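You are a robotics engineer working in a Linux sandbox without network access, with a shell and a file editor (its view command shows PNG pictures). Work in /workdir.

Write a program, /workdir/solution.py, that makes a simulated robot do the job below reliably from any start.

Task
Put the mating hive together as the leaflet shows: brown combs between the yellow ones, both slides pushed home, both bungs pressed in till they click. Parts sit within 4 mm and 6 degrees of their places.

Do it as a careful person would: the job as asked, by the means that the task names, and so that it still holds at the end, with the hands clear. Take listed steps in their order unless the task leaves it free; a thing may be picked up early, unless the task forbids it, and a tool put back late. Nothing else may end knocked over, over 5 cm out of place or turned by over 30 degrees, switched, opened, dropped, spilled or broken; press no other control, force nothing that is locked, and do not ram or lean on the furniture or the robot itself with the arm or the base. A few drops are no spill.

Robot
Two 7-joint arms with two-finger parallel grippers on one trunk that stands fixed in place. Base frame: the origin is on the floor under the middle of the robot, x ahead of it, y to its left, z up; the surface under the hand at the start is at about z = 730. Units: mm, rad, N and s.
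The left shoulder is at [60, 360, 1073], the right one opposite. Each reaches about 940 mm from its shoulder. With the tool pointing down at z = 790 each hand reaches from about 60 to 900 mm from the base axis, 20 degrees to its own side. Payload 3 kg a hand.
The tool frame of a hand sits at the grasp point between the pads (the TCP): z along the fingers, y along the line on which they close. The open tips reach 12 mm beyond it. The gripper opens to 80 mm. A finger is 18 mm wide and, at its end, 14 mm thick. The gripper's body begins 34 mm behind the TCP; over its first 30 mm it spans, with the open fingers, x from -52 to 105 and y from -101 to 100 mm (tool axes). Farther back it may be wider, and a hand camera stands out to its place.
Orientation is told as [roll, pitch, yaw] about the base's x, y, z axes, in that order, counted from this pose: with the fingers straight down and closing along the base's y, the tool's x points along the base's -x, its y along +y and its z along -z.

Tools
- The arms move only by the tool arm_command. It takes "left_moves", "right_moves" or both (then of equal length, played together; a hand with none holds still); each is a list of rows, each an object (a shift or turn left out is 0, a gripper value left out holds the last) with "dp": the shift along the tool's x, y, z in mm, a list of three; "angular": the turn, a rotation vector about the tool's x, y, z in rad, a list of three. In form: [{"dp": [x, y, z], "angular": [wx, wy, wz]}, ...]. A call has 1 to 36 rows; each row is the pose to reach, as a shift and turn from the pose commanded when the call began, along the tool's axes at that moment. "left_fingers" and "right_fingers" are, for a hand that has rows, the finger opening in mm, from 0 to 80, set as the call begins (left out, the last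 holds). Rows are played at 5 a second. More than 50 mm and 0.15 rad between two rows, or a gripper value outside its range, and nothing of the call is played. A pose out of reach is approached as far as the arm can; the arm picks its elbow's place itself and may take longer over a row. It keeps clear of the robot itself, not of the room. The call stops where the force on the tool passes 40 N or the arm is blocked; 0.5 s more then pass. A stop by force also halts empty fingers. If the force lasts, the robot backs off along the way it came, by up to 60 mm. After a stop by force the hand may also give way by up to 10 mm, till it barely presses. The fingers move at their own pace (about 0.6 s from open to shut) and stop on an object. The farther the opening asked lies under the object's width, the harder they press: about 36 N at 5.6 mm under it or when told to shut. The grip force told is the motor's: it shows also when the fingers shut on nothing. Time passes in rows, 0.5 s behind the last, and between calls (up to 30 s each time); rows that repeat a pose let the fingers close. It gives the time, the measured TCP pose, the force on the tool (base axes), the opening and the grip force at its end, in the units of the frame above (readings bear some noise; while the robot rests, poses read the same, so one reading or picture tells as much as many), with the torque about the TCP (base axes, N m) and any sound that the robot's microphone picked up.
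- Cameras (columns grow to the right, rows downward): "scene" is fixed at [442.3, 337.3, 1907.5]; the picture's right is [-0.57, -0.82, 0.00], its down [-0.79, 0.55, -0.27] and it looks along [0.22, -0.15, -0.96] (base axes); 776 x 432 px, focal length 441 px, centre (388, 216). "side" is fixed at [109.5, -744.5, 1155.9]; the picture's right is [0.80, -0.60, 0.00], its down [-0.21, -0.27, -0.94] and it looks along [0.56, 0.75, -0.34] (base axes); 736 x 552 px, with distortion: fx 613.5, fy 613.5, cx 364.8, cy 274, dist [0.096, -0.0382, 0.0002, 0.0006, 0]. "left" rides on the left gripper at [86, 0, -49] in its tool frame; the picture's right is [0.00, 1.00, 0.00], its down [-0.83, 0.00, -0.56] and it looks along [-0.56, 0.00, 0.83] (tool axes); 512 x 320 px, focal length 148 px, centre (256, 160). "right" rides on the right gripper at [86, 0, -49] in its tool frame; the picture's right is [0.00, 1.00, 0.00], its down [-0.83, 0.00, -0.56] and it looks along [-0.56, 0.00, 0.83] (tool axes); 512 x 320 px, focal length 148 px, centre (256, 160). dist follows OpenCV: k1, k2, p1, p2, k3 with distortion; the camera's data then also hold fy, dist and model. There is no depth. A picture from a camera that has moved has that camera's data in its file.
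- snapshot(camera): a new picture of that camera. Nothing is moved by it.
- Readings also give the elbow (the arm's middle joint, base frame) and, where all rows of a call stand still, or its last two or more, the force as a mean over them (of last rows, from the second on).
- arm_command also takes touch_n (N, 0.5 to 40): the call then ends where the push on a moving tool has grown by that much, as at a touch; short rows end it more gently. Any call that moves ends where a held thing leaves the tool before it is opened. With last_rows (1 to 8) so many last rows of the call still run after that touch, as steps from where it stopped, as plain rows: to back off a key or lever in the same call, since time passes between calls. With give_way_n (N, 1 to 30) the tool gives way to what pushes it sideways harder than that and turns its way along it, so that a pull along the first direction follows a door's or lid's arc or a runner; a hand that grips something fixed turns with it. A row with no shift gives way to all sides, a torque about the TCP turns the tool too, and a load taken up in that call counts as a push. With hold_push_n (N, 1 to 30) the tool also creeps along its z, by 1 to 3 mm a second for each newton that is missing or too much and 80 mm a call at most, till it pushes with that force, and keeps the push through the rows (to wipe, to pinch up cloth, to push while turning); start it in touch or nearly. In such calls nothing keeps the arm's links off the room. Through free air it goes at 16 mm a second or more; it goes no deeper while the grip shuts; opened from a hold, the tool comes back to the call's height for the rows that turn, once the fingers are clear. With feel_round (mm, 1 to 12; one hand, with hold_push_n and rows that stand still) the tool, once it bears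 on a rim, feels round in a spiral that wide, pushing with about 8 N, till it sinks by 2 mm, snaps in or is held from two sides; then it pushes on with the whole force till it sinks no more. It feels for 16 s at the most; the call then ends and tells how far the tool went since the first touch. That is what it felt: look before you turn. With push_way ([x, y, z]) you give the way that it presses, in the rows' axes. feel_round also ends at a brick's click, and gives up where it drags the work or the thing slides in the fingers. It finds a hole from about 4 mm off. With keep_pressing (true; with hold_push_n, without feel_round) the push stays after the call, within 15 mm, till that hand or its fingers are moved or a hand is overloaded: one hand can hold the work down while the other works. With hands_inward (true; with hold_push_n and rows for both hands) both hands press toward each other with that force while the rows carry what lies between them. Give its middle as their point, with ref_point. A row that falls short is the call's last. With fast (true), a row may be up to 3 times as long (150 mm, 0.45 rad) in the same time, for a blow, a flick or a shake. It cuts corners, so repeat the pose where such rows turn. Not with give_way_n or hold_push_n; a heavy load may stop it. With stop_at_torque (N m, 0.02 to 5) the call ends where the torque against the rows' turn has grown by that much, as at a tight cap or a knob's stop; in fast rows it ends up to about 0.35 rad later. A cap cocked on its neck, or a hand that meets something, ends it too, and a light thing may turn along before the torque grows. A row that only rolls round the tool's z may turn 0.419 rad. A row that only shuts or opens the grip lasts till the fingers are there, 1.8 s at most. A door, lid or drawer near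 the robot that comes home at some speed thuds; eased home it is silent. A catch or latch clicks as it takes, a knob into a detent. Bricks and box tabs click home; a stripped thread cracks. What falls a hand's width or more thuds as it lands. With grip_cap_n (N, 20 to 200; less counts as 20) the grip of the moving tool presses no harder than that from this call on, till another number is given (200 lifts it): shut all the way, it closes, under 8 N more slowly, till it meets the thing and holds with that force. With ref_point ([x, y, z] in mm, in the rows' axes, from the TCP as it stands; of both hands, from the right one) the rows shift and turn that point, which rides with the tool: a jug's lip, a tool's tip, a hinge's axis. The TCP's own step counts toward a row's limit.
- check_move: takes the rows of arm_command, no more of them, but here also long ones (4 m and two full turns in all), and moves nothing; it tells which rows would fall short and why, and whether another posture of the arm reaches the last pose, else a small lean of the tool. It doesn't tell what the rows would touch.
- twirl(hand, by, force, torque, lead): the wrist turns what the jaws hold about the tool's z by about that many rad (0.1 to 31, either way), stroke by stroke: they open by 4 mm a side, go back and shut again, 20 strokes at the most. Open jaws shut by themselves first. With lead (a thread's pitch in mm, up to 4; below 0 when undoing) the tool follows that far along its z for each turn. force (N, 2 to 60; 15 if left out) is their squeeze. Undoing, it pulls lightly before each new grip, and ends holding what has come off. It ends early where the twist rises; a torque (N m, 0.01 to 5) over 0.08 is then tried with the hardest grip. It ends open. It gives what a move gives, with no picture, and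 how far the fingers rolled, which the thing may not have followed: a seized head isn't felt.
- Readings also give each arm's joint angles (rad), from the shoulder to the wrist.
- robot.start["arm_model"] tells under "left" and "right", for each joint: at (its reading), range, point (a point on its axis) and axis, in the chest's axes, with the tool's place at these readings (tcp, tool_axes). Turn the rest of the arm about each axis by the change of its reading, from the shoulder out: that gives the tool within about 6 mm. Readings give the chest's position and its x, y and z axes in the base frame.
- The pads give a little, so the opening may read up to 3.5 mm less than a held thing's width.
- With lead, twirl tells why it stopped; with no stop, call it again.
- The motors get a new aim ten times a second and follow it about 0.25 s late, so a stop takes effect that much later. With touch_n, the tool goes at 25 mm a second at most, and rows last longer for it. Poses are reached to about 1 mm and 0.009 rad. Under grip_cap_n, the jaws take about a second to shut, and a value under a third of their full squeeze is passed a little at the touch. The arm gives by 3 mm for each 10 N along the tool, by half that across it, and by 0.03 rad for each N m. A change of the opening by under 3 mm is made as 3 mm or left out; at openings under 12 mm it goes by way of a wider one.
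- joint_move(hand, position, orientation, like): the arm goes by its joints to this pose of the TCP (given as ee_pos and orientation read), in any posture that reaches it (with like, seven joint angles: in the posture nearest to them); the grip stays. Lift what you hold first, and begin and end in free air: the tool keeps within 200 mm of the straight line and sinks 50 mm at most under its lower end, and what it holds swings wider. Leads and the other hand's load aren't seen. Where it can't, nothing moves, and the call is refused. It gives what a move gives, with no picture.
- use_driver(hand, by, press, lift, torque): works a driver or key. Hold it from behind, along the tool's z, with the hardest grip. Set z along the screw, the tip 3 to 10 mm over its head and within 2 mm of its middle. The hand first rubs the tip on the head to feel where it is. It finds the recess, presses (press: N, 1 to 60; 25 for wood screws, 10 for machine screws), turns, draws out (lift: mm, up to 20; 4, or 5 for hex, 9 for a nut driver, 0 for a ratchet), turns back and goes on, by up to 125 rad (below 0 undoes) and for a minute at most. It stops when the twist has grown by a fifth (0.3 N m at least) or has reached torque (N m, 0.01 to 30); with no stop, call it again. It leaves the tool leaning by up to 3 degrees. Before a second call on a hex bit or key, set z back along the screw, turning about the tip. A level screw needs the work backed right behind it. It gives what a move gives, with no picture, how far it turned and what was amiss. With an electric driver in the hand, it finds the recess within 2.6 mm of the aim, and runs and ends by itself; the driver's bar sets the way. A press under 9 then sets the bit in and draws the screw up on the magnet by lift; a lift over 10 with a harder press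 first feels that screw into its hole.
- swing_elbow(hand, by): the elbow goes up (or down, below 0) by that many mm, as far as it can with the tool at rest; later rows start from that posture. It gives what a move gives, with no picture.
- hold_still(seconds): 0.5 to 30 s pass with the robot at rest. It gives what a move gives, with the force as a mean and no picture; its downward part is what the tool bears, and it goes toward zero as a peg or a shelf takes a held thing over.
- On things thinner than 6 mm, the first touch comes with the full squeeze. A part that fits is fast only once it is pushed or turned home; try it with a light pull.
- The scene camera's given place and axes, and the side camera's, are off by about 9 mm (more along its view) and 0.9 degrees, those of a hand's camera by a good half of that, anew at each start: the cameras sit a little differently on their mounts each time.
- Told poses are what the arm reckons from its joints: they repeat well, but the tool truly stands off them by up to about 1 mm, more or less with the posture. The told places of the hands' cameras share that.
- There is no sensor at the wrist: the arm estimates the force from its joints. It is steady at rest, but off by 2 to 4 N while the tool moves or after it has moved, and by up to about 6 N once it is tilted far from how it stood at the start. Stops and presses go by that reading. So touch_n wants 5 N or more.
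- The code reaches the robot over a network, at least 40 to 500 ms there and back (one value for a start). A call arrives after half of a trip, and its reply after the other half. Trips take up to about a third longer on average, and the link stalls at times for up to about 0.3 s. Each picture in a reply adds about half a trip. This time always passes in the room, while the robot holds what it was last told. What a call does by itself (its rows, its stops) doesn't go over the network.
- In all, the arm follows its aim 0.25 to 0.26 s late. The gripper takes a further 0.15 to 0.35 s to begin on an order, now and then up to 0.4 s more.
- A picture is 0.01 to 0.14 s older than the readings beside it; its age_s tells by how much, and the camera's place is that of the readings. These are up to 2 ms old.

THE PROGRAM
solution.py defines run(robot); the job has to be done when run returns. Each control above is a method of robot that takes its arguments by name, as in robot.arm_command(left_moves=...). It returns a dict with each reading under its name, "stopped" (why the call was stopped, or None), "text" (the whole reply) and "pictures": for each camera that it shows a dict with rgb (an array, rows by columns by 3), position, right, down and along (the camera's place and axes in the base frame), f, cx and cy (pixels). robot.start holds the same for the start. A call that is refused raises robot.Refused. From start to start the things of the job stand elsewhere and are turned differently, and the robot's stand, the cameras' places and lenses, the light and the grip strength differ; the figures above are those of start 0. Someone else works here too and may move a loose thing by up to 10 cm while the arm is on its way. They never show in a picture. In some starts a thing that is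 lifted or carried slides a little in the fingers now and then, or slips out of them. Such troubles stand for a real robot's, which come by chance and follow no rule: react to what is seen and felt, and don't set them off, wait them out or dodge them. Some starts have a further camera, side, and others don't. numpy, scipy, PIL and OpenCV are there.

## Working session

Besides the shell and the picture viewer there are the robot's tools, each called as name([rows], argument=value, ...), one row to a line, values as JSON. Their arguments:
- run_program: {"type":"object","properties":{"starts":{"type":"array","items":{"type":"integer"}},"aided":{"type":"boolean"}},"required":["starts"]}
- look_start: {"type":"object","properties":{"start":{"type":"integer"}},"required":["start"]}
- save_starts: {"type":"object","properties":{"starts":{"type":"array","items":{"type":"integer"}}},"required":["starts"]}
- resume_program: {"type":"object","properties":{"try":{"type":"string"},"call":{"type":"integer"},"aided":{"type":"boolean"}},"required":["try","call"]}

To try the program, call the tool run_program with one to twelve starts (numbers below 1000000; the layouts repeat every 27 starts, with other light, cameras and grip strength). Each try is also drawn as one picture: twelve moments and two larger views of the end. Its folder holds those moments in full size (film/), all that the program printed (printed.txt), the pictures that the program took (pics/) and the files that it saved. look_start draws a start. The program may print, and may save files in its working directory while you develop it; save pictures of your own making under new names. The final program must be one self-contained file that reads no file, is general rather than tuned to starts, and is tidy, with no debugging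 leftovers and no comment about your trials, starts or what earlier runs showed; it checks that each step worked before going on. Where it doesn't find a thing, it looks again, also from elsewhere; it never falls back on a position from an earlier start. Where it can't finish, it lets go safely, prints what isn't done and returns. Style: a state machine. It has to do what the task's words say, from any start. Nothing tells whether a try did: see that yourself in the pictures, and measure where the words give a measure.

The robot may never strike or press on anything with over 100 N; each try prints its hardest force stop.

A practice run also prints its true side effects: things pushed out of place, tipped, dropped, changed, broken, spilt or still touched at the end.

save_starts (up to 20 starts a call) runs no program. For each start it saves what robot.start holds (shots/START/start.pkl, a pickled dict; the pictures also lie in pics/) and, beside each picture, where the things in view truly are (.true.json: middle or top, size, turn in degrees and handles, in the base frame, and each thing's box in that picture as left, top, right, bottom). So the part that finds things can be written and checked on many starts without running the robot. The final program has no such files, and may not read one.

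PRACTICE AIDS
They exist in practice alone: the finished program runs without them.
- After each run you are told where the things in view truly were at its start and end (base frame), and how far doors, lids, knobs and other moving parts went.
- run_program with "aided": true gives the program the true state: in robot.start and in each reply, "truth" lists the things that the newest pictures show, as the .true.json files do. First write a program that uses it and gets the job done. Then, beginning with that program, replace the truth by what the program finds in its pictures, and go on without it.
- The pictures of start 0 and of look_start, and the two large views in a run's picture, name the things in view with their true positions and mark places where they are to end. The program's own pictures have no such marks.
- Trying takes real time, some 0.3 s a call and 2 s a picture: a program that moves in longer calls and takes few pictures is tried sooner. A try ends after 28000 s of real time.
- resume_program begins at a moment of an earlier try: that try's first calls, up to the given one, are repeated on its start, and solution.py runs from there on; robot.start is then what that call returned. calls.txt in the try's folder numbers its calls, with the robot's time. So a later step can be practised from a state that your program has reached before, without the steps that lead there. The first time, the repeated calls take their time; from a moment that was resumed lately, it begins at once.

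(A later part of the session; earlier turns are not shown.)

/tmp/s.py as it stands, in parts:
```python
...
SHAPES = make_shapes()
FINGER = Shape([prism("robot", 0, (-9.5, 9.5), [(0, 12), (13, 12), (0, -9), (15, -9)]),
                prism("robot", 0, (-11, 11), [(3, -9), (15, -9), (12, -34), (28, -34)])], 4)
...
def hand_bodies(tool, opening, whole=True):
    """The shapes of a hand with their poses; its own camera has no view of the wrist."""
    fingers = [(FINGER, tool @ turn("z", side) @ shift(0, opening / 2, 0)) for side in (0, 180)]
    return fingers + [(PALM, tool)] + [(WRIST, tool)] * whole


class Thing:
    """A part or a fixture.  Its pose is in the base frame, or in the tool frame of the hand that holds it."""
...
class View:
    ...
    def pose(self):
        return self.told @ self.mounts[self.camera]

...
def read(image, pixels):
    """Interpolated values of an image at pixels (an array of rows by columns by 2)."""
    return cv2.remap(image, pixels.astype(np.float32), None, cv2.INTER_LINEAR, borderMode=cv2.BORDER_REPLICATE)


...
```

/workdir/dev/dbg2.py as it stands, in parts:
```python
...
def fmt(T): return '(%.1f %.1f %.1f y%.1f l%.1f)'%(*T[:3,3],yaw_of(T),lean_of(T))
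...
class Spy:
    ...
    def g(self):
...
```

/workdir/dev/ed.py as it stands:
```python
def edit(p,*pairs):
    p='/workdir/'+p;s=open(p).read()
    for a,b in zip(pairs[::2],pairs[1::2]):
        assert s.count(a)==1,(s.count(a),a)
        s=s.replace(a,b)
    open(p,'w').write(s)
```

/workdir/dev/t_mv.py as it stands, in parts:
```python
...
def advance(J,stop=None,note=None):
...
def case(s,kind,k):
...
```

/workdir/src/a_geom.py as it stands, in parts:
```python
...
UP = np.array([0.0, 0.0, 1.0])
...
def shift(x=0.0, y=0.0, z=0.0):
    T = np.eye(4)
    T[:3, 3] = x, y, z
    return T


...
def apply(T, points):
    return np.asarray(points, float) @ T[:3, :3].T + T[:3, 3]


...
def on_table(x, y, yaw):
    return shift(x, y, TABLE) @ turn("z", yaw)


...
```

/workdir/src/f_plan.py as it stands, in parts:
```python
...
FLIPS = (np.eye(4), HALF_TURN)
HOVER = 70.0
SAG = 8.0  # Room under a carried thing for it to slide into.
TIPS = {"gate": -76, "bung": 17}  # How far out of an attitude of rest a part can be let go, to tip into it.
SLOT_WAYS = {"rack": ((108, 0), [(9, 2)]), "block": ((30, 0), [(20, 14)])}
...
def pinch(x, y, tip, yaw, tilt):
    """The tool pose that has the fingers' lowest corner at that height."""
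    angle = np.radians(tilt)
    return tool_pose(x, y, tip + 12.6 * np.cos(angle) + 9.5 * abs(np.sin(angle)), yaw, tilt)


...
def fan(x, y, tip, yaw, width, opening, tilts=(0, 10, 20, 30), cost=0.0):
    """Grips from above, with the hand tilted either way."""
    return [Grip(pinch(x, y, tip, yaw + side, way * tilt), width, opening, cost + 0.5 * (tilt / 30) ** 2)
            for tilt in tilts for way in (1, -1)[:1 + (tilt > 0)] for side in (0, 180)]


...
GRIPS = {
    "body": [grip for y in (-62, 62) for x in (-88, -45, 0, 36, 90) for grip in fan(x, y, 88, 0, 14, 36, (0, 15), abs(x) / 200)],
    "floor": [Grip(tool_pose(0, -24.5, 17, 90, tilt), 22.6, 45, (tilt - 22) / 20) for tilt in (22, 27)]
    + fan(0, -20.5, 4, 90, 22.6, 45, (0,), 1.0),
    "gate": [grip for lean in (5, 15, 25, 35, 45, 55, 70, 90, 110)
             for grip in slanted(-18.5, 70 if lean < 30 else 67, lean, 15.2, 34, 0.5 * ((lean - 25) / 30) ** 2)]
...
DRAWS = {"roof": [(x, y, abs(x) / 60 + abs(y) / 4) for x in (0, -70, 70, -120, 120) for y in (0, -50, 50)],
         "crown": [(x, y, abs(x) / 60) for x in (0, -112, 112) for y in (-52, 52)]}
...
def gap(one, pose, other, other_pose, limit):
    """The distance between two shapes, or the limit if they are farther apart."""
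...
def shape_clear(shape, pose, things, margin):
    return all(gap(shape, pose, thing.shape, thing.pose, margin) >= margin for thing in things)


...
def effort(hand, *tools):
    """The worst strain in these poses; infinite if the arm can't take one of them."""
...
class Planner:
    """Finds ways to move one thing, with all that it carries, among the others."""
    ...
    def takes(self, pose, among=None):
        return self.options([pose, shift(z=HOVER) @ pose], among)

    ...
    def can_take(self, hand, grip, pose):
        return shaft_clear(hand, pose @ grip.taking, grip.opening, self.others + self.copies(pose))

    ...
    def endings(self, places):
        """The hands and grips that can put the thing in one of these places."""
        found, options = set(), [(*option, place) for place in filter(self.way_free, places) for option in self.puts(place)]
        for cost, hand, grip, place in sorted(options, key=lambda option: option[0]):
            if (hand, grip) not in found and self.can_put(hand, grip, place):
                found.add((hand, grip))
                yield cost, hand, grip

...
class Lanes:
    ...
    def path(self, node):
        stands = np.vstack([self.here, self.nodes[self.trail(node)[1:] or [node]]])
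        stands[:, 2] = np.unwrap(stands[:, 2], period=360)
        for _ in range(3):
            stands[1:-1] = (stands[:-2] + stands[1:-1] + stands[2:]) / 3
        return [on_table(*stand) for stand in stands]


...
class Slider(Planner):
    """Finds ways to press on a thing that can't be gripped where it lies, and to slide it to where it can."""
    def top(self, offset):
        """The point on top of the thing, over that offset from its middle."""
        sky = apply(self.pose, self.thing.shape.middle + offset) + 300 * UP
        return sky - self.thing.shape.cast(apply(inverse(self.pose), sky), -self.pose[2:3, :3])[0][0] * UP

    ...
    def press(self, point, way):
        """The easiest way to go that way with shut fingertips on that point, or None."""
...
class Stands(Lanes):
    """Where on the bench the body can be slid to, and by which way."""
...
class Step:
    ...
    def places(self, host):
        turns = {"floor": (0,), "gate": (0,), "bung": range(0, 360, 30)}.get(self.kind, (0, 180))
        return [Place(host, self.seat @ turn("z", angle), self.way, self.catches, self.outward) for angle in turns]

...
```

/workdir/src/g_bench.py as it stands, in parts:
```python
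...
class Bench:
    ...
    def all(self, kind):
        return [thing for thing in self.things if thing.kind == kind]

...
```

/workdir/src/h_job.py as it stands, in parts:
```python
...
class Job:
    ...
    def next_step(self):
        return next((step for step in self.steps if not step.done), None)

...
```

```bash
cd /workdir && dev/lg 053_start304 395 24; sed -n 15,40p runs/052_start296/log.txt | cut -c1-160; cat /tmp/all_tm.txt
```

```text
CHOOSE [floor slide] #395 0s cpu1
PLAN [roof] #395 0s cpu1
   plan PULL roof right (921.7 -296.4 730.0 y-104.9 l0.0) [ 873. -284.  781.] [-73. -34.   0.] tilt 24
PULL [roof] #395 0s cpu6
     #396 713s r 15r {fingers: 0.0} [871.8, -285.2, 882.8] F[0.1, -2.6, 1.3] op0.0  
   see v[397, 398] roof m0.69 w0.62 n253 g0.9 d[ 0.5 -0.1 -0. ] 0.1deg err[ 0.2 -0.5 -0.4] yaw-105/-105 tilt0
     #399 716s r 10r  [874.1, -282.9, 806.4] F[-0.2, -1.3, 1.3] op0.0  
     #400 718s r 24r {touch_n: 7} [874.3, -283.0, 801.1] F[-0.9, -3.1, 3.9] op0.0 [stopped in row 10 (right hand): TOUCH] 
     #401 722s r 17r {hold_push_n: 12} [803.0, -315.5, 793.2] F[4.7, -1.2, 8.9] op0.0  
     #402 724s r 9r  [799.9, -318.8, 864.7] F[1.3, -2.6, 1.1] op0.0  
   see v[403, 404] roof m0.70 w0.58 n239 g0.9 d[19.   6.9  0. ] 1.4deg err[ 1.1  1.  -0.3] yaw-100/-100 tilt0
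PLAN [roof] #404 724s cpu7
   plan roof right (871.1 -317.0 730.0 y-100.4 l0.0) -> (771.0 10.4 841.5 y-79.8 l0.0) grip [ 0.  0. 86.]  tilt 30
APPROACH [roof] #404 724s cpu7
     #405 731s r 29r {fingers: 42.0} [870.5, -320.3, 891.9] F[0.6, -2.8, 1.1] op42.2  
   see v[406, 407] roof m0.78 w0.68 n366 g1.2 d[-2.2 -2.6 -0. ] 0.1deg err[-1.2 -1.6 -0.4] yaw-100/-100 tilt0
GRIP [roof] #407 731s cpu7
     #408 734s r 6r  [868.6, -322.6, 849.7] F[-0.2, -1.4, 2.1] op42.2  
   see v[409] roof m0.77 w0.64 n327 g0.8 d[0.  0.2 0. ] 0.0deg err[-1.2 -1.4 -0.3] yaw-100/-100 tilt0
     #410 737s r 15r {touch_n: 9} [869.3, -319.4, 815.8] F[-0.8, -1.2, 2.2] op42.2  
     #411 739s r 4r {fingers: 0.0} [869.1, -319.7, 815.3] F[-1.7, 0.5, 2.1] op17.9  
CARRY [roof] #411 739s cpu7
     #412 741s r 8r  [868.5, -319.6, 837.0] F[-0.3, -2.7, -1.1] op17.9  
     #413 747s r 23r  [770.2, 9.9, 986.9] F[0.3, -2.1, -1.4] op17.9  
     #319 592s l 29r {'left_fingers': 0.0} [850.2, 324.4, 831.4] F[-0.3, -1.1, -1.0] op0.0  
   see v[320, 321] crown m0.85 w0.81 n259 g0.9 d[ 0.6 -0.8  0. ] 0.0deg err[ 0.2 -0.6  0. ] yaw-99/-100 tilt0
     #322 595s l 9r  [851.1, 323.8, 760.8] F[1.0, -0.9, 0.9] op0.0  
     #323 598s l 23r {'touch_n': 7} [851.3, 323.8, 751.9] F[0.5, -0.7, 0.8] op0.0 ['stopped in row 14 (left hand): TOUCH'] 
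     #324 601s l 10r {'hold_push_n': 12} [816.5, 340.3, 751.8] F[5.4, -2.5, 10.7] op0.0  
     #325 603s l 8r  [815.7, 340.1, 813.0] F[0.4, -1.1, -1.9] op0.0  
   see v[326, 327] crown m0.81 w0.76 n258 g0.9 d[ -2.6 -10.    0.1] 9.3deg err[ 0.7 -1.   0.1] yaw-109/-109 tilt0
PLAN [crown board] #327 603s cpu4
   plan crown left (864.7 322.0 730.1 y-109.0 l0.0) -> (790.3 -33.7 855.0 y-100.2 l0.0) grip [ 0.  0. 27.]  tilt 20
APPROACH [crown board] #327 603s cpu4
     #328 610s l 26r {'left_fingers': 78.0} [862.3, 323.2, 833.2] F[-0.9, -0.4, 0.5] op77.6  
   see v[329, 330] crown m0.73 w0.63 n351 g0.7 d[ 0.1  0.4 -0.1] 0.3deg err[ 0.8 -0.6  0. ] yaw-108/-109 tilt0
GRIP [crown board] #330 610s cpu4
     #331 612s l 6r  [862.4, 323.4, 791.0] F[-0.4, 1.0, 3.0] op77.6  
   see v[332] crown m0.78 w0.74 n316 g0.6 d[-0.6  0.1  0.1] 0.3deg err[ 0.2 -0.6  0.1] yaw-109/-109 tilt0
     #333 616s l 15r {'touch_n': 9} [864.0, 322.9, 756.6] F[0.1, 0.1, 0.8] op77.6  
     #334 618s l 4r {'left_fingers': 0.0} [863.9, 323.0, 756.7] F[0.2, 0.0, 0.5] op55.6  
CARRY [crown board] #334 618s cpu4
     #335 620s l 8r  [864.2, 322.8, 778.8] F[0.0, -0.3, -3.1] op55.6  
     #336 625s l 23r  [789.9, -33.6, 909.3] F[0.3, -0.2, -2.1] op55.6  
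INSERT [crown board] #336 625s cpu4
   see v[337, 338] crown(held) m0.65 w0.61 n289 g0.5 d[ 0.8 -0.3 -0.8] 0.2deg err[-0.7  0.3  0.2] yaw-100/-100 tilt0
   see v[337, 338] body m0.68 w0.61 n348 g0.5 d[-0.3  0.1  0. ] 0.2deg err[ 0.1 -1.1  0.5] yaw-100/-100 tilt0
     #339 628s l 8r {'touch_n': 9} [791.7, -33.7, 888.5] F[-0.4, -0.9, -0.1] op55.6  
     #340 629s l 2r {'touch_n': 9} [790.4, -33.2, 888.0] F[-0.5, -0.8, -1.0] op55.6  
   see v[341, 342] crown(held) m0.66 w0.60 n272 g0.5 d[-0.  0.  0.] 0.0deg err[-1.2 -0.3  0.9] yaw-100/-100 tilt0
162 cases
96 cases
162 cases
108 cases
roof 20 1 d(81,37) at(1028,-323) FAIL-roof 651s
roof 9 2 d(58,-29) at(963,-465) FAIL-roof 667s
roof 9 3 d(54,37) at(959,-398) FAIL-roof 572s
roof 13 1 d(75,60) at(980,-234) FAIL-roof 449s
roof 23 3 d(68,-6) at(1024,-295) FAIL-roof 545s
96 cases
```

```bash
cd /workdir && for c in "9 3" "13 1" "23 3"; do set -- $c; python dev/t_mv.py roof "[$1]" "[$2]"; done; sleep 300; cat /tmp/all_tm.txt | tail -5; cat /tmp/a /tmp/b | grep -E "FAIL|NOROUTE"; cat /tmp/a /tmp/b | wc -l
```

```text
roof 9 3 d(54,37) at(959,-398) pull[ro]-24(-120,0) roR0 56s
roof 13 1 d(75,60) at(980,-234) pull[ro]36(-108,-50) pull[ro]12(-15,-57) roR10~0.5 71s
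Still running in the background as job /tmp/bash_jobs.1000/25c9c98e8759 (pid 20330).
```

```bash
cd /workdir && cat /tmp/all_tm.txt | tail -5; cat /tmp/a /tmp/b | grep -E "FAIL|NOROUTE"; cat /tmp/a /tmp/b | wc -l; cat /tmp/a /tmp/b | tail -30; cat > /tmp/a.py <<'E'
import sys;sys.argv=sys.argv[:1]
exec(open('/workdir/dev/t_mv.py').read())
for s,k in ((23,3),):
    J,t,d=case(s,'roof',k)
    S=Slider(t,J.bench.things);places=J.next_step().places(J.bench.all('body')[0])
    print(fmt(t.pose),'endings',len(list(S.endings(places))),[(o.kind,fmt(o.pose),round(gap(t.shape,t.pose,o.shape,o.pose,50))) for o in S.others if o.kind in('body','leaflet','block')])
    for x,y,c in DRAWS['roof']:
        p=S.top([x,y,0]);print(x,y,p.round(),[ (S.press(p,np.array([-20.,0,0])) is not None)], min(effort('right',pinch(*p+10*UP,y,ti),shift(z=HOVER)@pinch(*p+10*UP,y,ti)) for y in range(0,360,15) for ti in (24,-24,36,-36,45)))
E
python /tmp/a.py
```

```text
roof 9 2 d(58,-29) at(963,-465) FAIL-roof 667s
roof 9 3 d(54,37) at(959,-398) FAIL-roof 572s
roof 13 1 d(75,60) at(980,-234) FAIL-roof 449s
roof 23 3 d(68,-6) at(1024,-295) FAIL-roof 545s
96 cases
body 3 1 d(79,-45) at(911,-16) FAIL-floor 5s
body 3 2 d(57,-30) at(889,-1) B[fl]r(891,17,85) FAIL-floor 8s
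body 5 0 d(63,23) at(987,-134) FAIL-floor 5s
body 5 1 d(10,87) at(934,-70) FAIL-floor 5s
body 5 2 d(32,55) at(956,-102) FAIL-floor 5s
body 11 1 d(63,-34) at(912,24) FAIL-floor 5s
49
body 1 1 d(24,51) at(921,38) B[fl]l(816,20,-100) flR22~0.7 B[ga]l(820,10,-85) gaL18 B[gr]l(770,10,-80) grR10 6s
body 1 2 d(21,51) at(918,38) B[fl]l(816,20,-100) flR22~0.7 B[ga]l(820,10,-85) gaL18 B[gr]l(770,10,-80) grR10 6s
body 1 3 d(23,58) at(920,45) B[fl]l(816,20,-100) flR22~0.7 B[ga]l(820,10,-85) gaL18 B[gr]l(770,10,-80) grR10 11s
body 3 0 d(48,15) at(880,44) B[fl]l(894,35,180) B[fl]l(899,18,-140) B[fl]r(830,-10,-90) flL22~0.9 flipr gaL-35~0.7 B[gr]r(730,-10,-90) grR2 17s
body 3 1 d(79,-45) at(911,-16) FAIL-floor 5s
body 3 2 d(57,-30) at(889,-1) B[fl]r(891,17,85) FAIL-floor 8s
body 3 3 d(55,-2) at(887,26) B[fl]l(894,29,180) B[fl]l(899,18,-140) B[fl]r(830,-10,-90) flL22~0.9 flipr gaL-35~0.7 B[gr]r(730,-10,-90) grR2 16s
body 5 0 d(63,23) at(987,-134) FAIL-floor 5s
body 5 1 d(10,87) at(934,-70) FAIL-floor 5s
body 5 2 d(32,55) at(956,-102) FAIL-floor 5s
body 5 3 d(-17,68) at(906,-89) B[fl]r(850,-88,-65) B[fl]r(820,-80,-90) flL22 flipr gaL-35~0.7 B[gr]r(750,-90,-100) grR-10 13s
body 7 0 d(7,-61) at(858,37) B[fl]l(890,30,180) B[fl]l(810,20,-100) flR22~0.5 B[ga]l(810,30,-90) gaL18 B[gr]l(770,10,-80) grR10 13s
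body 7 1 d(-52,-27) at(798,71) B[fl]l(890,30,180) B[fl]l(810,20,-100) flR22~0.5 B[ga]l(810,30,-90) gaL18 B[gr]l(770,10,-80) grR10 13s
body 7 2 d(-11,-52) at(839,46) B[fl]l(890,30,180) B[fl]l(810,20,-100) flR22~0.5 B[ga]l(810,30,-90) gaL18 B[gr]l(770,10,-80) grR10 14s
body 7 3 d(47,22) at(898,121) B[fl]l(890,30,180) B[fl]l(810,20,-100) flR22~0.5 B[ga]l(810,30,-90) gaL18 B[gr]l(770,10,-80) grR10 14s
body 9 0 d(2,56) at(799,-57) B[gr]r(730,-70,-90) grR2 4s
body 9 1 d(-40,35) at(756,-78) B[gr]r(730,-60,-90) grR2 4s
body 9 2 d(-3,63) at(793,-50) B[gr]r(730,-70,-90) grR2 5s
body 9 3 d(54,37) at(851,-76) B[gr]r(730,-70,-90) grR2 5s
body 11 0 d(74,24) at(923,83) B[fl]l(840,30,-105) flR22~0.5 B[ga]r(840,-10,-90) gaL-42~0.9 B[gr]l(730,20,-90) grR2 16s
body 11 1 d(63,-34) at(912,24) FAIL-floor 5s
body 11 2 d(-11,-48) at(837,10) B[fl]l(840,30,-105) flR22~0.5 B[ga]r(840,-10,-90) gaL-42~0.9 B[gr]l(730,20,-90) grR2 15s
body 11 3 d(6,-58) at(855,0) B[fl]l(840,30,-105) flR22~0.5 B[ga]r(840,-10,-90) gaL-42~0.9 B[gr]l(730,20,-90) grR2 15s
body 13 0 d(-52,-4) at(778,72) grL10 2s
body 13 1 d(-61,23) at(769,100) B[gr]l(740,60,-95) grR2 4s
body 13 2 d(-58,19) at(772,96) B[gr]l(740,60,-95) grR2 5s
body 13 3 d(22,-45) at(853,31) B[gr]l(730,70,-90) grR2 5s
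body 15 0 d(53,4) at(862,-35) B[ga]r(800,-70,-85) flipr gaL-55 B[gr]r(750,-60,-90) grR2 88s
body 15 1 d(61,-11) at(870,-51) B[ga]r(820,-80,-90) flipr gaL-55 B[gr]r(750,-60,-85) grR2 92s
body 15 2 d(64,18) at(873,-21) B[ga]r(800,-70,-85) flipr gaL-55 B[gr]r(750,-60,-85) grR2 88s
(1024.6 -295.1 730.0 y78.8 l0.0) endings 14 [('body', '(730.0 70.0 730.0 y-90.0 l0.0)', 50), ('block', '(738.0 -161.0 730.0 y-124.0 l0.0)', 50), ('leaflet', '(950.0 400.0 730.0 y-90.0 l0.0)', 50)]
0 0 [1025. -295.  819.] [False] inf
0 -50 [1074. -305.  781.] [False] inf
0 50 [ 976. -285.  781.] [False] inf
-70 0 [1011. -364.  819.] [False] inf
-70 -50 [1060. -373.  781.] [False] inf
-70 50 [ 962. -354.  781.] [False] inf
70 0 [1038. -226.  819.] [False] inf
70 -50 [1087. -236.  781.] [False] inf
70 50 [ 989. -217.  781.] [False] inf
-120 0 [1001. -413.  819.] [False] inf
-120 -50 [1050. -423.  781.] [False] inf
-120 50 [ 952. -403.  781.] [False] 1.6193612467216691
120 0 [1048. -177.  819.] [False] inf
120 -50 [1097. -187.  781.] [False] inf
120 50 [ 999. -168.  781.] [False] inf
```

```bash
cd /workdir && kill -- -$(cat /tmp/bash_jobs.1000/25c9c98e8759/pid); cat > dev/t_bw.py <<'E'
import sys;A=sys.argv[1:];sys.argv=sys.argv[:1]
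exec(open('/workdir/dev/t_mv.py').read())
def top(things,path=()):
    im=np.full((900,1400,3),255,'u1')
    def px(p): return np.c_[700-p[:,1],1300-p[:,0]].astype(np.int32)
    for t in things:
        for c in t.shape.solids: cv2.polylines(im,[cv2.convexHull(px(apply(t.pose,c)))],True,(0,0,200) if t.kind=='body' else (0,0,0),1)
    for p in path[::4]+path[-1:]: cv2.polylines(im,[cv2.convexHull(px(apply(p,SHAPES['body'].corners)))],True,(0,200,0),1)
    cv2.line(im,(0,789),(1400,789),(200,0,0));return im
ims=[]
for s,k in eval(A[0]):
    J,t,d=case(s,'body',k);st=J.next_step();got=[]
    od=Stands._drag
    def dr(self,path): got.append(path);return od(self,path)
    Stands._drag=dr;out=advance(J,lambda st:st.kind!='floor');Stands._drag=od
    print(s,k,out,fmt(t.pose),[fmt(p) for p in got[-1][::3]+got[-1][-1:]] if got else None)
    P=Planner(t,J.bench.things);print('  takes',[(round(c,1),h,g.pose[:2,3].round(),P.can_take(h,g,t.pose)) for c,h,g in P.takes(t.pose)][:8])
    ims.append(cv2.resize(top(J.bench.things,got[-1] if got else [])[120:820],None,fx=.6,fy=.6,interpolation=cv2.INTER_AREA))
if len(ims)%2:ims.append(ims[0]*0)
cv2.imwrite('v/a.png',np.vstack([np.hstack(ims[i:i+2]) for i in range(0,len(ims),2)]))
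E
python dev/t_bw.py "[(3,1),(3,2),(5,0),(5,1),(5,2),(11,1)]"; cat /tmp/a /tmp/b | grep -E "FAIL|NOROUTE"; cat /tmp/a /tmp/b | wc -l
```

```text
3 1 ['FAIL-floor'] (912.4 1.5 730.0 y87.1 l0.0) ['(912.4 1.5 730.0 y87.1 l0.0)', '(891.9 13.4 730.0 y95.3 l0.0)', '(890.0 19.6 730.0 y110.0 l0.0)', '(890.0 20.0 730.0 y125.0 l0.0)', '(893.7 20.0 730.0 y140.0 l0.0)', '(899.6 20.0 730.0 y155.0 l0.0)', '(898.5 20.0 730.0 y170.0 l0.0)', '(893.0 20.0 730.0 y-175.0 l0.0)', '(898.5 20.0 730.0 y-160.0 l0.0)', '(900.0 19.6 730.0 y-145.0 l0.0)', '(896.3 10.0 730.0 y-130.0 l0.0)', '(890.7 -1.5 730.0 y-115.0 l0.0)', '(901.9 -18.5 730.0 y-100.9 l0.0)', '(930.0 -31.5 730.0 y-95.2 l0.0)', '(950.0 -40.0 730.0 y-95.0 l0.0)']
  takes []
3 2 ['B[fl]r(891,17,85)', 'FAIL-floor'] (891.2 17.7 730.0 y85.1 l0.0) ['(891.2 17.7 730.0 y85.1 l0.0)', '(890.0 19.9 730.0 y100.0 l0.0)', '(890.0 20.0 730.0 y115.0 l0.0)', '(890.4 20.0 730.0 y130.0 l0.0)', '(896.3 20.0 730.0 y145.0 l0.0)', '(900.0 20.0 730.0 y160.0 l0.0)', '(896.3 20.0 730.0 y175.0 l0.0)', '(894.1 20.0 730.0 y-170.0 l0.0)', '(899.6 20.0 730.0 y-155.0 l0.0)', '(899.6 18.1 730.0 y-140.0 l0.0)', '(893.7 5.2 730.0 y-125.0 l0.0)', '(890.0 -1.9 730.0 y-110.0 l0.0)', '(895.6 -14.8 730.0 y-95.2 l0.0)', '(920.0 -20.0 730.0 y-85.9 l0.0)', '(930.0 -20.0 730.0 y-85.0 l0.0)']
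  takes [(1.5, 'right', array([-88.,  62.]), True)]
5 0 ['FAIL-floor'] (1003.8 -127.5 730.0 y24.7 l0.0) ['(1003.8 -127.5 730.0 y24.7 l0.0)', '(970.1 -129.9 730.0 y10.0 l0.0)', '(940.4 -128.5 730.0 y-5.0 l0.0)', '(920.0 -121.1 730.0 y-20.0 l0.0)', '(901.5 -110.0 730.0 y-35.0 l0.0)', '(884.8 -100.4 730.0 y-50.0 l0.0)', '(860.0 -100.0 730.0 y-65.0 l0.0)', '(831.9 -94.4 730.0 y-80.0 l0.0)', '(820.0 -80.0 730.0 y-90.0 l0.0)']
  takes []
5 1 ['FAIL-floor'] (950.4 -62.6 730.0 y24.7 l0.0) ['(950.4 -62.6 730.0 y24.7 l0.0)', '(938.5 -60.1 730.0 y10.0 l0.0)', '(920.4 -60.0 730.0 y-5.0 l0.0)', '(909.6 -60.0 730.0 y-20.0 l0.0)', '(893.3 -61.9 730.0 y-35.0 l0.0)', '(873.3 -76.3 730.0 y-50.0 l0.0)', '(850.0 -88.5 730.0 y-65.0 l0.0)', '(828.1 -88.1 730.0 y-80.0 l0.0)', '(820.0 -80.0 730.0 y-90.0 l0.0)']
  takes [(1.6, 'right', array([-88.,  62.]), True), (1.8, 'right', array([-88.,  62.]), True)]
5 2 ['FAIL-floor'] (972.7 -94.1 730.0 y26.9 l0.0) ['(972.7 -94.1 730.0 y26.9 l0.0)', '(940.5 -90.2 730.0 y10.1 l0.0)', '(921.9 -90.0 730.0 y-5.0 l0.0)', '(915.9 -90.0 730.0 y-20.0 l0.0)', '(900.0 -90.0 730.0 y-35.0 l0.0)', '(878.5 -90.0 730.0 y-50.0 l0.0)', '(850.4 -90.0 730.0 y-65.0 l0.0)', '(828.1 -88.1 730.0 y-80.0 l0.0)', '(820.0 -80.0 730.0 y-90.0 l0.0)']
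  takes []
11 1 ['FAIL-floor'] (915.7 6.7 730.0 y-79.8 l0.0) ['(915.7 6.7 730.0 y-79.8 l0.0)', '(949.8 39.9 730.0 y-92.4 l0.0)', '(960.0 50.0 730.0 y-95.0 l0.0)']
  takes []
body 3 1 d(79,-45) at(911,-16) FAIL-floor 5s
body 3 2 d(57,-30) at(889,-1) B[fl]r(891,17,85) FAIL-floor 8s
body 5 0 d(63,23) at(987,-134) FAIL-floor 5s
body 5 1 d(10,87) at(934,-70) FAIL-floor 5s
body 5 2 d(32,55) at(956,-102) FAIL-floor 5s
body 11 1 d(63,-34) at(912,24) FAIL-floor 5s
50
```

View /workdir/v/a.png

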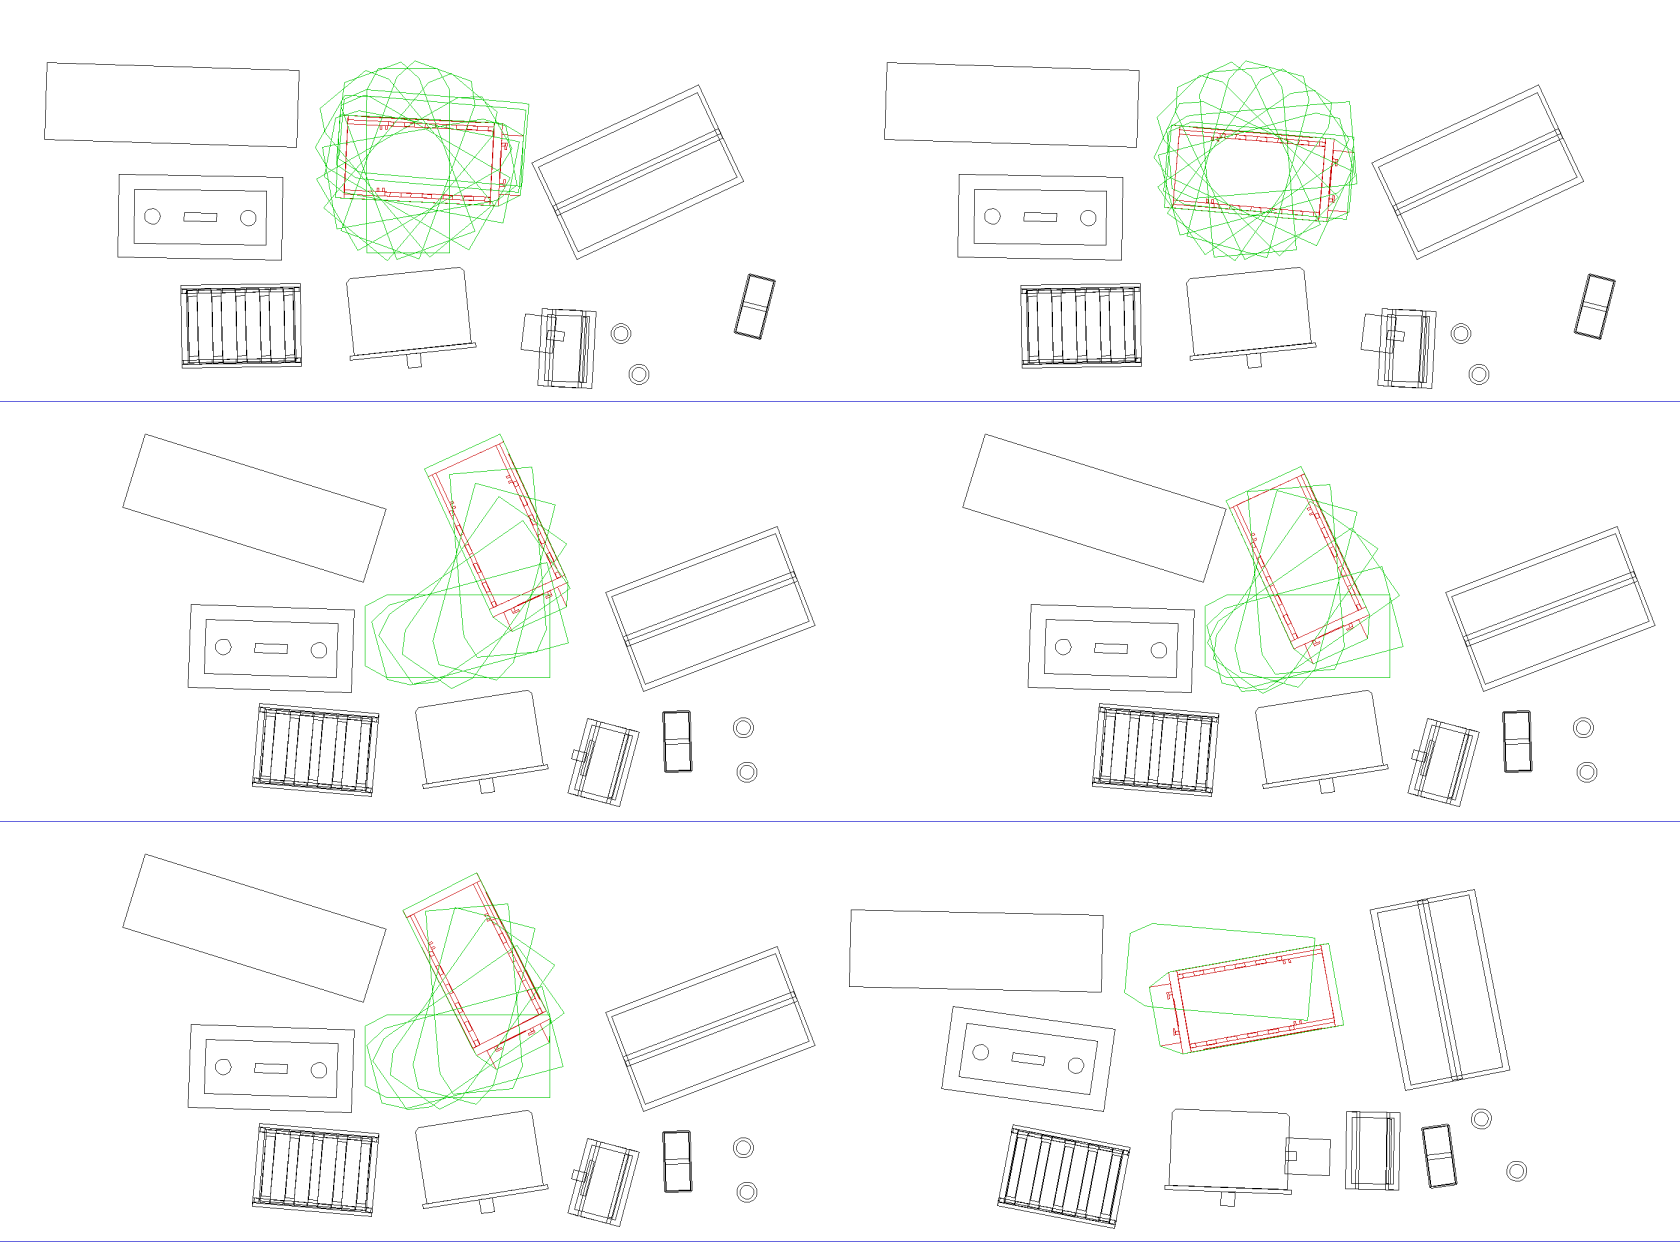

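```bash
cd /workdir && pkill -f t_mv.py; cat > /tmp/e.py <<'E'
exec(open('dev/ed.py').read())
edit('src/f_plan.py','''    "body": [grip for y in (-62, 62) for x in (-88, -45, 0, 36, 90) for grip in fan(x, y, 88, 0, 14, 36, (0, 15), abs(x) / 200)],
''','''    "body": [grip for y in (-62, 62) for x in (-88, -45, 0, 36, 90) for grip in fan(x, y, 88, 0, 14, 36, (0, 15), abs(x) / 200)]
    + [grip for y in (-62, 62) for x in (-104, 104) for grip in fan(x, y, 100, 0, 14, 36, (28, 40), LAST_RESORT + 8)]
    + [grip for x in (-129, 129) for y in (-32, 0, 32) for grip in fan(x, y, 101, 90, 14, 36, (0, 15, 28, 40), LAST_RESORT)],
''','''HOVER = 70.0
''','''HOVER = 70.0
LAST_RESORT = 100.0  # The cost of a grip that is taken only if no other one reaches.
''')
E
python /tmp/e.py; python dev/t_bw.py "[(3,1),(3,2),(5,0),(5,1),(5,2),(11,1)]" | cut -c1-260
```

```text
3 1 ['B[fl]l(900,20,160)', 'B[fl]l(899,18,-140)', 'B[fl]r(830,-10,-90)', 'flL22~0.9'] (830.0 -10.0 730.0 y-90.0 l0.0) ['(899.6 18.5 730.0 y-140.0 l0.0)', '(889.6 7.7 730.0 y-125.0 l0.0)', '(868.5 0.0 730.0 y-110.0 l0.0)', '(840.0 -6.7 730.0 y-95.0 l0.0)', '(83
  takes [(0.1, 'right', array([  0., -62.]), False), (0.2, 'right', array([ 36., -62.]), True), (0.2, 'left', array([  0., -62.]), False), (0.3, 'right', array([ 36., -62.]), False), (0.3, 'left', array([-45., -62.]), True), (0.4, 'left', array([-45., -62.]), 
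3 2 ['B[fl]r(891,17,85)', 'B[fl]l(899,20,165)', 'B[fl]l(899,18,-140)', 'B[fl]r(830,-10,-90)', 'flL22~0.9'] (830.0 -10.0 730.0 y-90.0 l0.0) ['(899.6 18.5 730.0 y-140.0 l0.0)', '(889.6 7.7 730.0 y-125.0 l0.0)', '(868.5 0.0 730.0 y-110.0 l0.0)', '(840.0 -6.7 730.
  takes [(0.1, 'right', array([  0., -62.]), False), (0.2, 'right', array([ 36., -62.]), True), (0.2, 'left', array([  0., -62.]), False), (0.3, 'right', array([ 36., -62.]), False), (0.3, 'left', array([-45., -62.]), True), (0.4, 'left', array([-45., -62.]), 
5 0 ['FAIL-floor'] (1003.8 -127.5 730.0 y24.7 l0.0) ['(1003.8 -127.5 730.0 y24.7 l0.0)', '(970.1 -129.9 730.0 y10.0 l0.0)', '(940.4 -128.5 730.0 y-5.0 l0.0)', '(920.0 -121.1 730.0 y-20.0 l0.0)', '(901.5 -110.0 730.0 y-35.0 l0.0)', '(884.8 -100.4 730.0 y-50.0 l
  takes [(108.6, 'right', array([-104.,   62.]), False), (109.3, 'right', array([-104.,   62.]), False), (109.7, 'right', array([-104.,  -62.]), False), (109.9, 'right', array([-104.,   62.]), False)]
5 1 ['B[fl]l(916,-60,-10)', 'B[fl]r(820,-80,-90)', 'flL22'] (820.0 -80.0 730.0 y-90.0 l0.0) ['(916.7 -60.0 730.0 y-10.0 l0.0)', '(905.1 -60.0 730.0 y-25.0 l0.0)', '(886.7 -65.2 730.0 y-40.0 l0.0)', '(866.3 -81.9 730.0 y-55.0 l0.0)', '(841.5 -89.6 730.0 y-70.0 
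  takes [(0.0, 'right', array([  0., -62.]), True), (0.1, 'right', array([  0., -62.]), False), (0.2, 'right', array([ 36., -62.]), True), (0.2, 'right', array([  0., -62.]), True), (0.2, 'right', array([-45., -62.]), True), (0.3, 'right', array([ 36., -62.]),
5 2 ['FAIL-floor'] (972.7 -94.1 730.0 y26.9 l0.0) ['(972.7 -94.1 730.0 y26.9 l0.0)', '(940.5 -90.2 730.0 y10.1 l0.0)', '(921.9 -90.0 730.0 y-5.0 l0.0)', '(915.9 -90.0 730.0 y-20.0 l0.0)', '(900.0 -90.0 730.0 y-35.0 l0.0)', '(878.5 -90.0 730.0 y-50.0 l0.0)', '(
  takes [(108.6, 'right', array([-104.,   62.]), False), (108.8, 'right', array([-104.,  -62.]), False), (109.5, 'right', array([-104.,  -62.]), False)]
11 1 ['B[fl]l(840,30,-105)', 'flR22~0.5'] (840.0 30.0 730.0 y-105.0 l0.0) ['(915.7 6.7 730.0 y-79.8 l0.0)', '(889.8 9.9 730.0 y-82.8 l0.0)', '(860.0 15.6 730.0 y-95.0 l0.0)', '(840.0 30.0 730.0 y-105.0 l0.0)']
  takes [(0.3, 'right', array([ 36., -62.]), False), (0.3, 'left', array([  0., -62.]), False), (0.4, 'left', array([  0., -62.]), True), (0.4, 'left', array([  0., -62.]), True), (0.4, 'left', array([-45., -62.]), True), (0.5, 'right', array([ 90., -62.]), Tr
```

```bash
cd /workdir && sed -i 's/for x in (-104, 104) for grip in fan(x, y, 100/for x in (-86, 86) for grip in fan(x, y, 101/' src/f_plan.py; python dev/t_bw.py "[(5,0),(5,2)]" | cut -c1-260; cat > /tmp/a.py <<'E'
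import sys;sys.argv=sys.argv[:1]
exec(open('/workdir/dev/t_mv.py').read())
B=Thing('body',on_table(800,0,0))
for x in (-104,-98,-92,-86):
  for tip in (98,101,104,106):
    print(x,tip,[[int(all(shape_clear(s,p,[B],.5 if s is FINGER else 3) for s,p in hand_bodies(B.pose@g.pose,36))) for g in fan(x,62,tip,0,14,36,(t,))] for t in (20,28,34,40,48)])
for tip in (98,101,104,106):
    print('end',tip,[[int(all(shape_clear(s,p,[B],.5 if s is FINGER else 3) for s,p in hand_bodies(B.pose@g.pose,36))) for g in fan(129,32,tip,90,14,36,(t,))] for t in (15,28,34,40,48)])
E
python /tmp/a.py
```

```text
5 0 ['B[fl]r(920,-121,-20)', 'B[fl]r(820,-80,-90)', 'flL22'] (820.0 -80.0 730.0 y-90.0 l0.0) ['(920.0 -121.1 730.0 y-20.0 l0.0)', '(901.5 -110.0 730.0 y-35.0 l0.0)', '(884.8 -100.4 730.0 y-50.0 l0.0)', '(860.0 -100.0 730.0 y-65.0 l0.0)', '(831.9 -94.4 730.0 y-
  takes [(0.0, 'right', array([  0., -62.]), True), (0.1, 'right', array([  0., -62.]), False), (0.2, 'right', array([ 36., -62.]), True), (0.2, 'right', array([  0., -62.]), True), (0.2, 'right', array([-45., -62.]), True), (0.3, 'right', array([ 36., -62.]),
5 2 ['B[fl]r(920,-90,-10)', 'B[fl]r(820,-80,-90)', 'flL22'] (820.0 -80.0 730.0 y-90.0 l0.0) ['(920.0 -90.0 730.0 y-10.0 l0.0)', '(911.9 -90.0 730.0 y-25.0 l0.0)', '(893.3 -90.0 730.0 y-40.0 l0.0)', '(869.6 -90.0 730.0 y-55.0 l0.0)', '(841.5 -90.0 730.0 y-70.0 
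  takes [(0.0, 'right', array([  0., -62.]), True), (0.1, 'right', array([  0., -62.]), False), (0.2, 'right', array([ 36., -62.]), True), (0.2, 'right', array([  0., -62.]), True), (0.2, 'right', array([-45., -62.]), True), (0.3, 'right', array([ 36., -62.]),
-104 98 [[1, 0, 1, 1], [0, 0, 1, 0], [0, 0, 0, 0], [0, 0, 0, 0], [0, 0, 0, 0]]
-104 101 [[1, 0, 1, 1], [1, 0, 1, 1], [0, 0, 0, 0], [0, 0, 0, 0], [0, 0, 0, 0]]
-104 104 [[1, 0, 1, 1], [1, 0, 1, 1], [1, 0, 0, 1], [0, 0, 0, 0], [0, 0, 0, 0]]
-104 106 [[1, 0, 1, 1], [1, 0, 1, 1], [1, 0, 1, 1], [1, 0, 0, 1], [0, 0, 0, 0]]
-98 98 [[1, 0, 1, 1], [1, 0, 1, 1], [1, 0, 0, 1], [0, 0, 0, 0], [0, 0, 0, 0]]
-98 101 [[1, 0, 1, 1], [1, 0, 1, 1], [1, 0, 0, 1], [1, 0, 0, 1], [0, 0, 0, 0]]
-98 104 [[1, 0, 1, 1], [1, 0, 1, 1], [1, 0, 0, 1], [1, 0, 0, 1], [0, 0, 0, 0]]
-98 106 [[1, 0, 1, 1], [1, 0, 1, 1], [1, 0, 1, 1], [1, 0, 0, 1], [1, 0, 0, 1]]
-92 98 [[1, 0, 1, 1], [1, 0, 1, 1], [1, 0, 0, 1], [0, 0, 0, 0], [0, 0, 0, 0]]
-92 101 [[1, 0, 1, 1], [1, 0, 1, 1], [1, 0, 0, 1], [1, 0, 0, 1], [0, 0, 0, 0]]
-92 104 [[1, 0, 1, 1], [1, 0, 1, 1], [1, 0, 0, 1], [1, 0, 0, 1], [0, 0, 0, 0]]
-92 106 [[1, 0, 1, 1], [1, 0, 1, 1], [1, 0, 1, 1], [1, 0, 0, 1], [1, 0, 0, 1]]
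-86 98 [[1, 0, 1, 1], [1, 0, 1, 1], [1, 0, 0, 1], [0, 0, 0, 0], [0, 0, 0, 0]]
-86 101 [[1, 0, 1, 1], [1, 0, 1, 1], [1, 0, 0, 1], [1, 0, 0, 1], [0, 0, 0, 0]]
-86 104 [[1, 0, 1, 1], [1, 0, 1, 1], [1, 0, 0, 1], [1, 0, 0, 1], [0, 0, 0, 0]]
-86 106 [[1, 0, 1, 1], [1, 0, 1, 1], [1, 0, 1, 1], [1, 0, 0, 1], [1, 0, 0, 1]]
end 98 [[1, 1, 1, 1], [0, 1, 1, 1], [0, 1, 1, 0], [0, 0, 0, 0], [0, 0, 0, 0]]
end 101 [[1, 1, 1, 1], [0, 1, 1, 1], [0, 1, 1, 0], [0, 1, 1, 0], [0, 0, 0, 0]]
end 104 [[1, 1, 1, 1], [0, 1, 1, 1], [0, 1, 1, 0], [0, 1, 1, 0], [0, 0, 0, 0]]
end 106 [[1, 1, 1, 1], [0, 1, 1, 1], [0, 1, 1, 1], [0, 1, 1, 0], [0, 1, 1, 0]]
```

```bash
cd /workdir && ls runs/051_start302/state | sort -n | head -3; sed -n '22,26p' runs/051_start302/calls.txt; ./mk2 "dict(calls=1500, sb=3, clock=3200, resume=('runs/051_start302',24), stop='feeder')"; echo 'GRIPS["body"]=[replace(g,cost=g.cost-(200 if g.cost>107 else 100)) if g.cost>99 and g.pose[2,2]>-0.9 else g for g in GRIPS["body"]]' >> solution.py
```

```text
24.pkl
38.pkl
51.pkl
22 52.4 s arm_command
23 52.6 s snapshot
24 56.9 s arm_command
25 89.2 s arm_command
26 89.4 s snapshot
```

resume_program(try="051_start302", call=24, aided=true)

```text
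start 302: the program ran to its end; ended at 348 s after 143 calls; force stops 0; side effects: none; picture: runs/054_start302/film.png
truly, at the start (base frame, mm): hive body middle [924.0, -158.0, 792.0], turned 26.0 degrees; floor slide middle [637.0, -101.0, 740.0], turned -81.0 degrees; entrance slide middle [619.0, -269.0, 772.0], turned -105.0 degrees; queen grid middle [603.0, -331.0, 788.0], turned -105.0 degrees; syrup feeder middle [644.0, -429.0, 779.0], turned -88.0 degrees; foundation frame middle [627.0, 134.0, 794.0], turned -95.0 degrees; comb frame middle [636.0, 253.0, 794.0], turned -95.0 degrees; comb frame middle [630.0, 174.0, 794.0], turned -95.0 degrees; comb frame middle [624.0, 94.0, 794.0], turned -95.0 degrees; foundation frame middle [633.0, 213.0, 794.0], turned -95.0 degrees; crown board middle [799.0, 248.0, 743.0], turned -92.0 degrees; hive roof middle [865.0, -484.0, 775.0], turned -69.0 degrees; cork bung middle [593.0, -545.0, 741.0], turned -61.0 degrees; cork bung middle [667.0, -539.0, 741.0], turned 155.0 degrees; frame rack middle [630.0, 174.0, 783.0], turned -95.0 degrees; slotted block middle [609.0, -306.0, 743.0], turned -105.0 degrees
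truly, at the end (base frame, mm): hive body middle [760.0, -73.0, 792.0], turned -95.0 degrees; floor slide middle [735.0, -89.0, 748.0], turned -95.0 degrees; entrance slide middle [773.0, 59.0, 785.0], turned -95.0 degrees; queen grid middle [753.0, -151.0, 800.0], turned -95.0 degrees; syrup feeder middle [644.0, -429.0, 779.0], turned -88.0 degrees; foundation frame middle [627.0, 134.0, 794.0], turned -95.0 degrees; comb frame middle [636.0, 253.0, 794.0], turned -95.0 degrees; comb frame middle [630.0, 174.0, 794.0], turned -95.0 degrees; comb frame middle [624.0, 94.0, 794.0], turned -95.0 degrees; foundation frame middle [633.0, 213.0, 794.0], turned -95.0 degrees; crown board middle [799.0, 248.0, 743.0], turned -92.0 degrees; hive roof middle [865.0, -484.0, 775.0], turned -69.0 degrees; cork bung middle [593.0, -545.0, 741.0], turned -61.0 degrees; cork bung middle [667.0, -539.0, 741.0], turned 155.0 degrees; slotted block middle [610.0, -305.0, 743.0], turned -106.0 degrees; frame rack middle [630.0, 174.0, 783.0], turned -95.0 degrees
```

```bash
cd /workdir && grep -n -A22 "plan body" runs/054_start302/log.txt | grep -E "plan body|DRAG|see .* body|#[0-9]+ [0-9]+s [lr] " | cut -c1-170 | head -60
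```

```text
3:   plan body right (940.4 -150.7 730.0 y26.1 l0.0) -> (869.6 -90.0 730.0 y-55.0 l0.0) grip [-86. -62. 117.]  tilt 28
5-     #25 63s r 20r {'right_fingers': 36.0} [888.7, -246.5, 923.2] F[0.8, 1.5, 1.5] op35.8  
6-   see v[26, 27] body m0.72 w0.69 n697 g0.8 d[-0.7  0.6 -0. ] 0.1deg err[-0.3  0.1  0.4] yaw26/26 tilt0
8-     #28 66s r 6r  [887.9, -245.9, 880.7] F[0.6, 1.4, 1.7] op35.8  
9-   see v[29] body m0.70 w0.67 n483 g0.6 d[-0.2  0.4  0. ] 0.1deg err[-0.5  0.5  0.5] yaw26/26 tilt0
10-     #30 70s r 15r {'touch_n': 9} [890.0, -244.4, 846.7] F[-0.7, 1.2, 1.8] op35.8  
11-     #31 72s r 4r {'right_fingers': 0.0} [889.8, -244.1, 846.8] F[-2.0, 1.7, 2.4] op13.9  
12-DRAG [floor slide] #31 72s cpu3
13-     #32 81s r 36r  [770.3, -54.8, 848.3] F[-0.7, 0.5, -0.4] op13.9  
14-     #33 82s r 3r  [770.2, -55.1, 848.3] F[-0.7, -1.1, 1.4] op13.9  
15-     #34 84s r 4r {'right_fingers': 36.0} [769.8, -55.2, 846.7] F[0.5, -0.9, 0.0] op36.0  
16-     #35 87s r 9r  [767.8, -52.9, 923.1] F[-1.0, -1.1, -2.0] op36.0  
17-   see v[36, 37] body m0.71 w0.65 n675 g1.1 d[ 2.2 -2.6  0. ] 0.1deg err[0.5 0.4 0.5] yaw-54/-55 tilt0
19:   plan body left (872.7 -92.1 730.0 y-54.8 l0.0) -> (820.0 -80.0 730.0 y-90.0 l0.0) grip [-86. -62. 117.]  tilt 28
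21-     #38 95s r 25r {'right_fingers': 80.0} [488.6, -399.3, 1059.1] F[0.7, 1.0, 0.6] op79.9  q1.0,-1.1
23-     #40 102s l 23r {'left_fingers': 36.0} [769.7, -55.7, 923.7] F[0.3, -2.2, -1.8] op35.8  
24-   see v[41, 42] body m0.70 w0.67 n699 g0.9 d[ 0.5 -0.8 -0. ] 0.1deg err[ 1.  -0.4  0.5] yaw-54/-55 tilt0
26-     #43 105s l 6r  [770.1, -56.6, 881.5] F[0.3, -1.2, -1.3] op35.8  
27-   see v[44] body m0.71 w0.65 n498 g0.6 d[-0.2  0.3 -0. ] 0.1deg err[ 0.8 -0.2  0.5] yaw-54/-55 tilt0
28-     #45 109s l 15r {'touch_n': 9} [771.8, -58.4, 846.7] F[-2.7, -1.3, 0.2] op35.8  
29-     #46 111s l 4r {'left_fingers': 0.0} [772.0, -58.2, 846.8] F[-2.7, -0.9, 0.0] op13.9  
30-DRAG [floor slide] #46 111s cpu5
31-     #47 115s l 18r  [758.4, 5.2, 848.0] F[-0.8, -3.5, -3.2] op13.9  
32-     #48 116s l 3r  [758.4, 5.3, 848.0] F[-1.5, -6.5, 2.1] op13.9  
33-     #49 118s l 4r {'left_fingers': 36.0} [758.0, 5.8, 847.1] F[0.2, -1.2, 1.0] op36.0  
34-     #50 121s l 9r  [757.7, 9.3, 922.9] F[0.5, -1.1, -2.3] op36.0  
35-   see v[51, 52] body m0.73 w0.70 n723 g1.0 d[-0.8 -1.3 -0. ] 0.2deg err[ 1.4 -0.1  0.5] yaw-89/-90 tilt0
40-     #54 128s l 23r {'left_fingers': 45.0} [561.9, -112.3, 823.8] F[0.2, -2.1, 0.0] op45.1  
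144:   plan body left (825.4 -82.2 730.0 y-89.7 l0.0) -> (760.0 -90.0 730.0 y-95.0 l0.0) grip [-86. -62. 117.]  tilt 28
146-     #129 277s r 2r {'right_fingers': 80.0} [489.5, -398.9, 1060.9] F[0.3, 0.5, 0.7] op79.9  
147-     #130 280s l 10r {'left_fingers': 36.0} [763.0, 7.0, 922.1] F[0.1, -1.9, -0.8] op37.0  
148-   see v[131, 132] body m0.74 w0.71 n652 g0.8 d[ 0.2  0.2 -0. ] 0.0deg err[ 1.6 -0.2  0.5] yaw-89/-90 tilt0
150-     #133 282s l 6r  [763.3, 7.0, 880.3] F[-1.4, -3.1, -0.3] op37.0  
151-   see v[134] body m0.74 w0.70 n431 g0.6 d[-0.2 -0.1  0. ] 0.0deg err[ 1.4 -0.3  0.5] yaw-89/-90 tilt0
152-     #135 287s l 15r {'touch_n': 9} [762.8, 3.8, 846.2] F[-1.3, -0.6, 0.6] op37.0  
153-     #136 289s l 4r {'left_fingers': 0.0} [762.9, 3.8, 846.3] F[-2.6, -1.0, 0.0] op13.9  
154-DRAG [queen grid] #136 289s cpu11
155-     #137 292s l 11r  [705.7, 1.4, 858.7] F[0.2, 0.0, -4.7] op13.9  
156-     #138 294s l 8r  [706.1, 1.9, 848.3] F[0.2, 0.7, 0.2] op13.9  
157-     #139 297s l 4r {'left_fingers': 36.0} [706.2, 1.9, 848.5] F[-0.7, -0.4, 0.5] op36.0  
158-     #140 299s l 9r  [706.0, 4.7, 923.7] F[-1.3, 0.2, 1.4] op36.0  
159-   see v[141, 142] body m0.75 w0.71 n638 g0.8 d[-0.2 -0.1 -0. ] 0.0deg err[ 1.7 -0.3  0.5] yaw-95/-95 tilt0
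163-     #143 306s l 20r {'left_fingers': 80.0} [489.8, 398.1, 1061.3] F[0.6, -1.8, -0.4] op79.7  
164-     #144 311s r 20r {'right_fingers': 24.0} [603.3, -332.2, 902.6] F[0.0, -0.1, -0.1] op24.0  
```

```bash
cd /workdir && ls runs/051_start300/state | sort -n | head -1; ./mk2 "dict(calls=1500, sb=3, clock=3200, resume=('runs/051_start300',$(ls runs/051_start300/state | sort -n | head -1 | cut -d. -f1)), stop='feeder')"; echo 'GRIPS["body"]=[replace(g,cost=g.cost-200) if 99<g.cost<107 and g.pose[2,2]>-0.9 else g for g in GRIPS["body"]]' >> solution.py
```

```text
24.pkl
```

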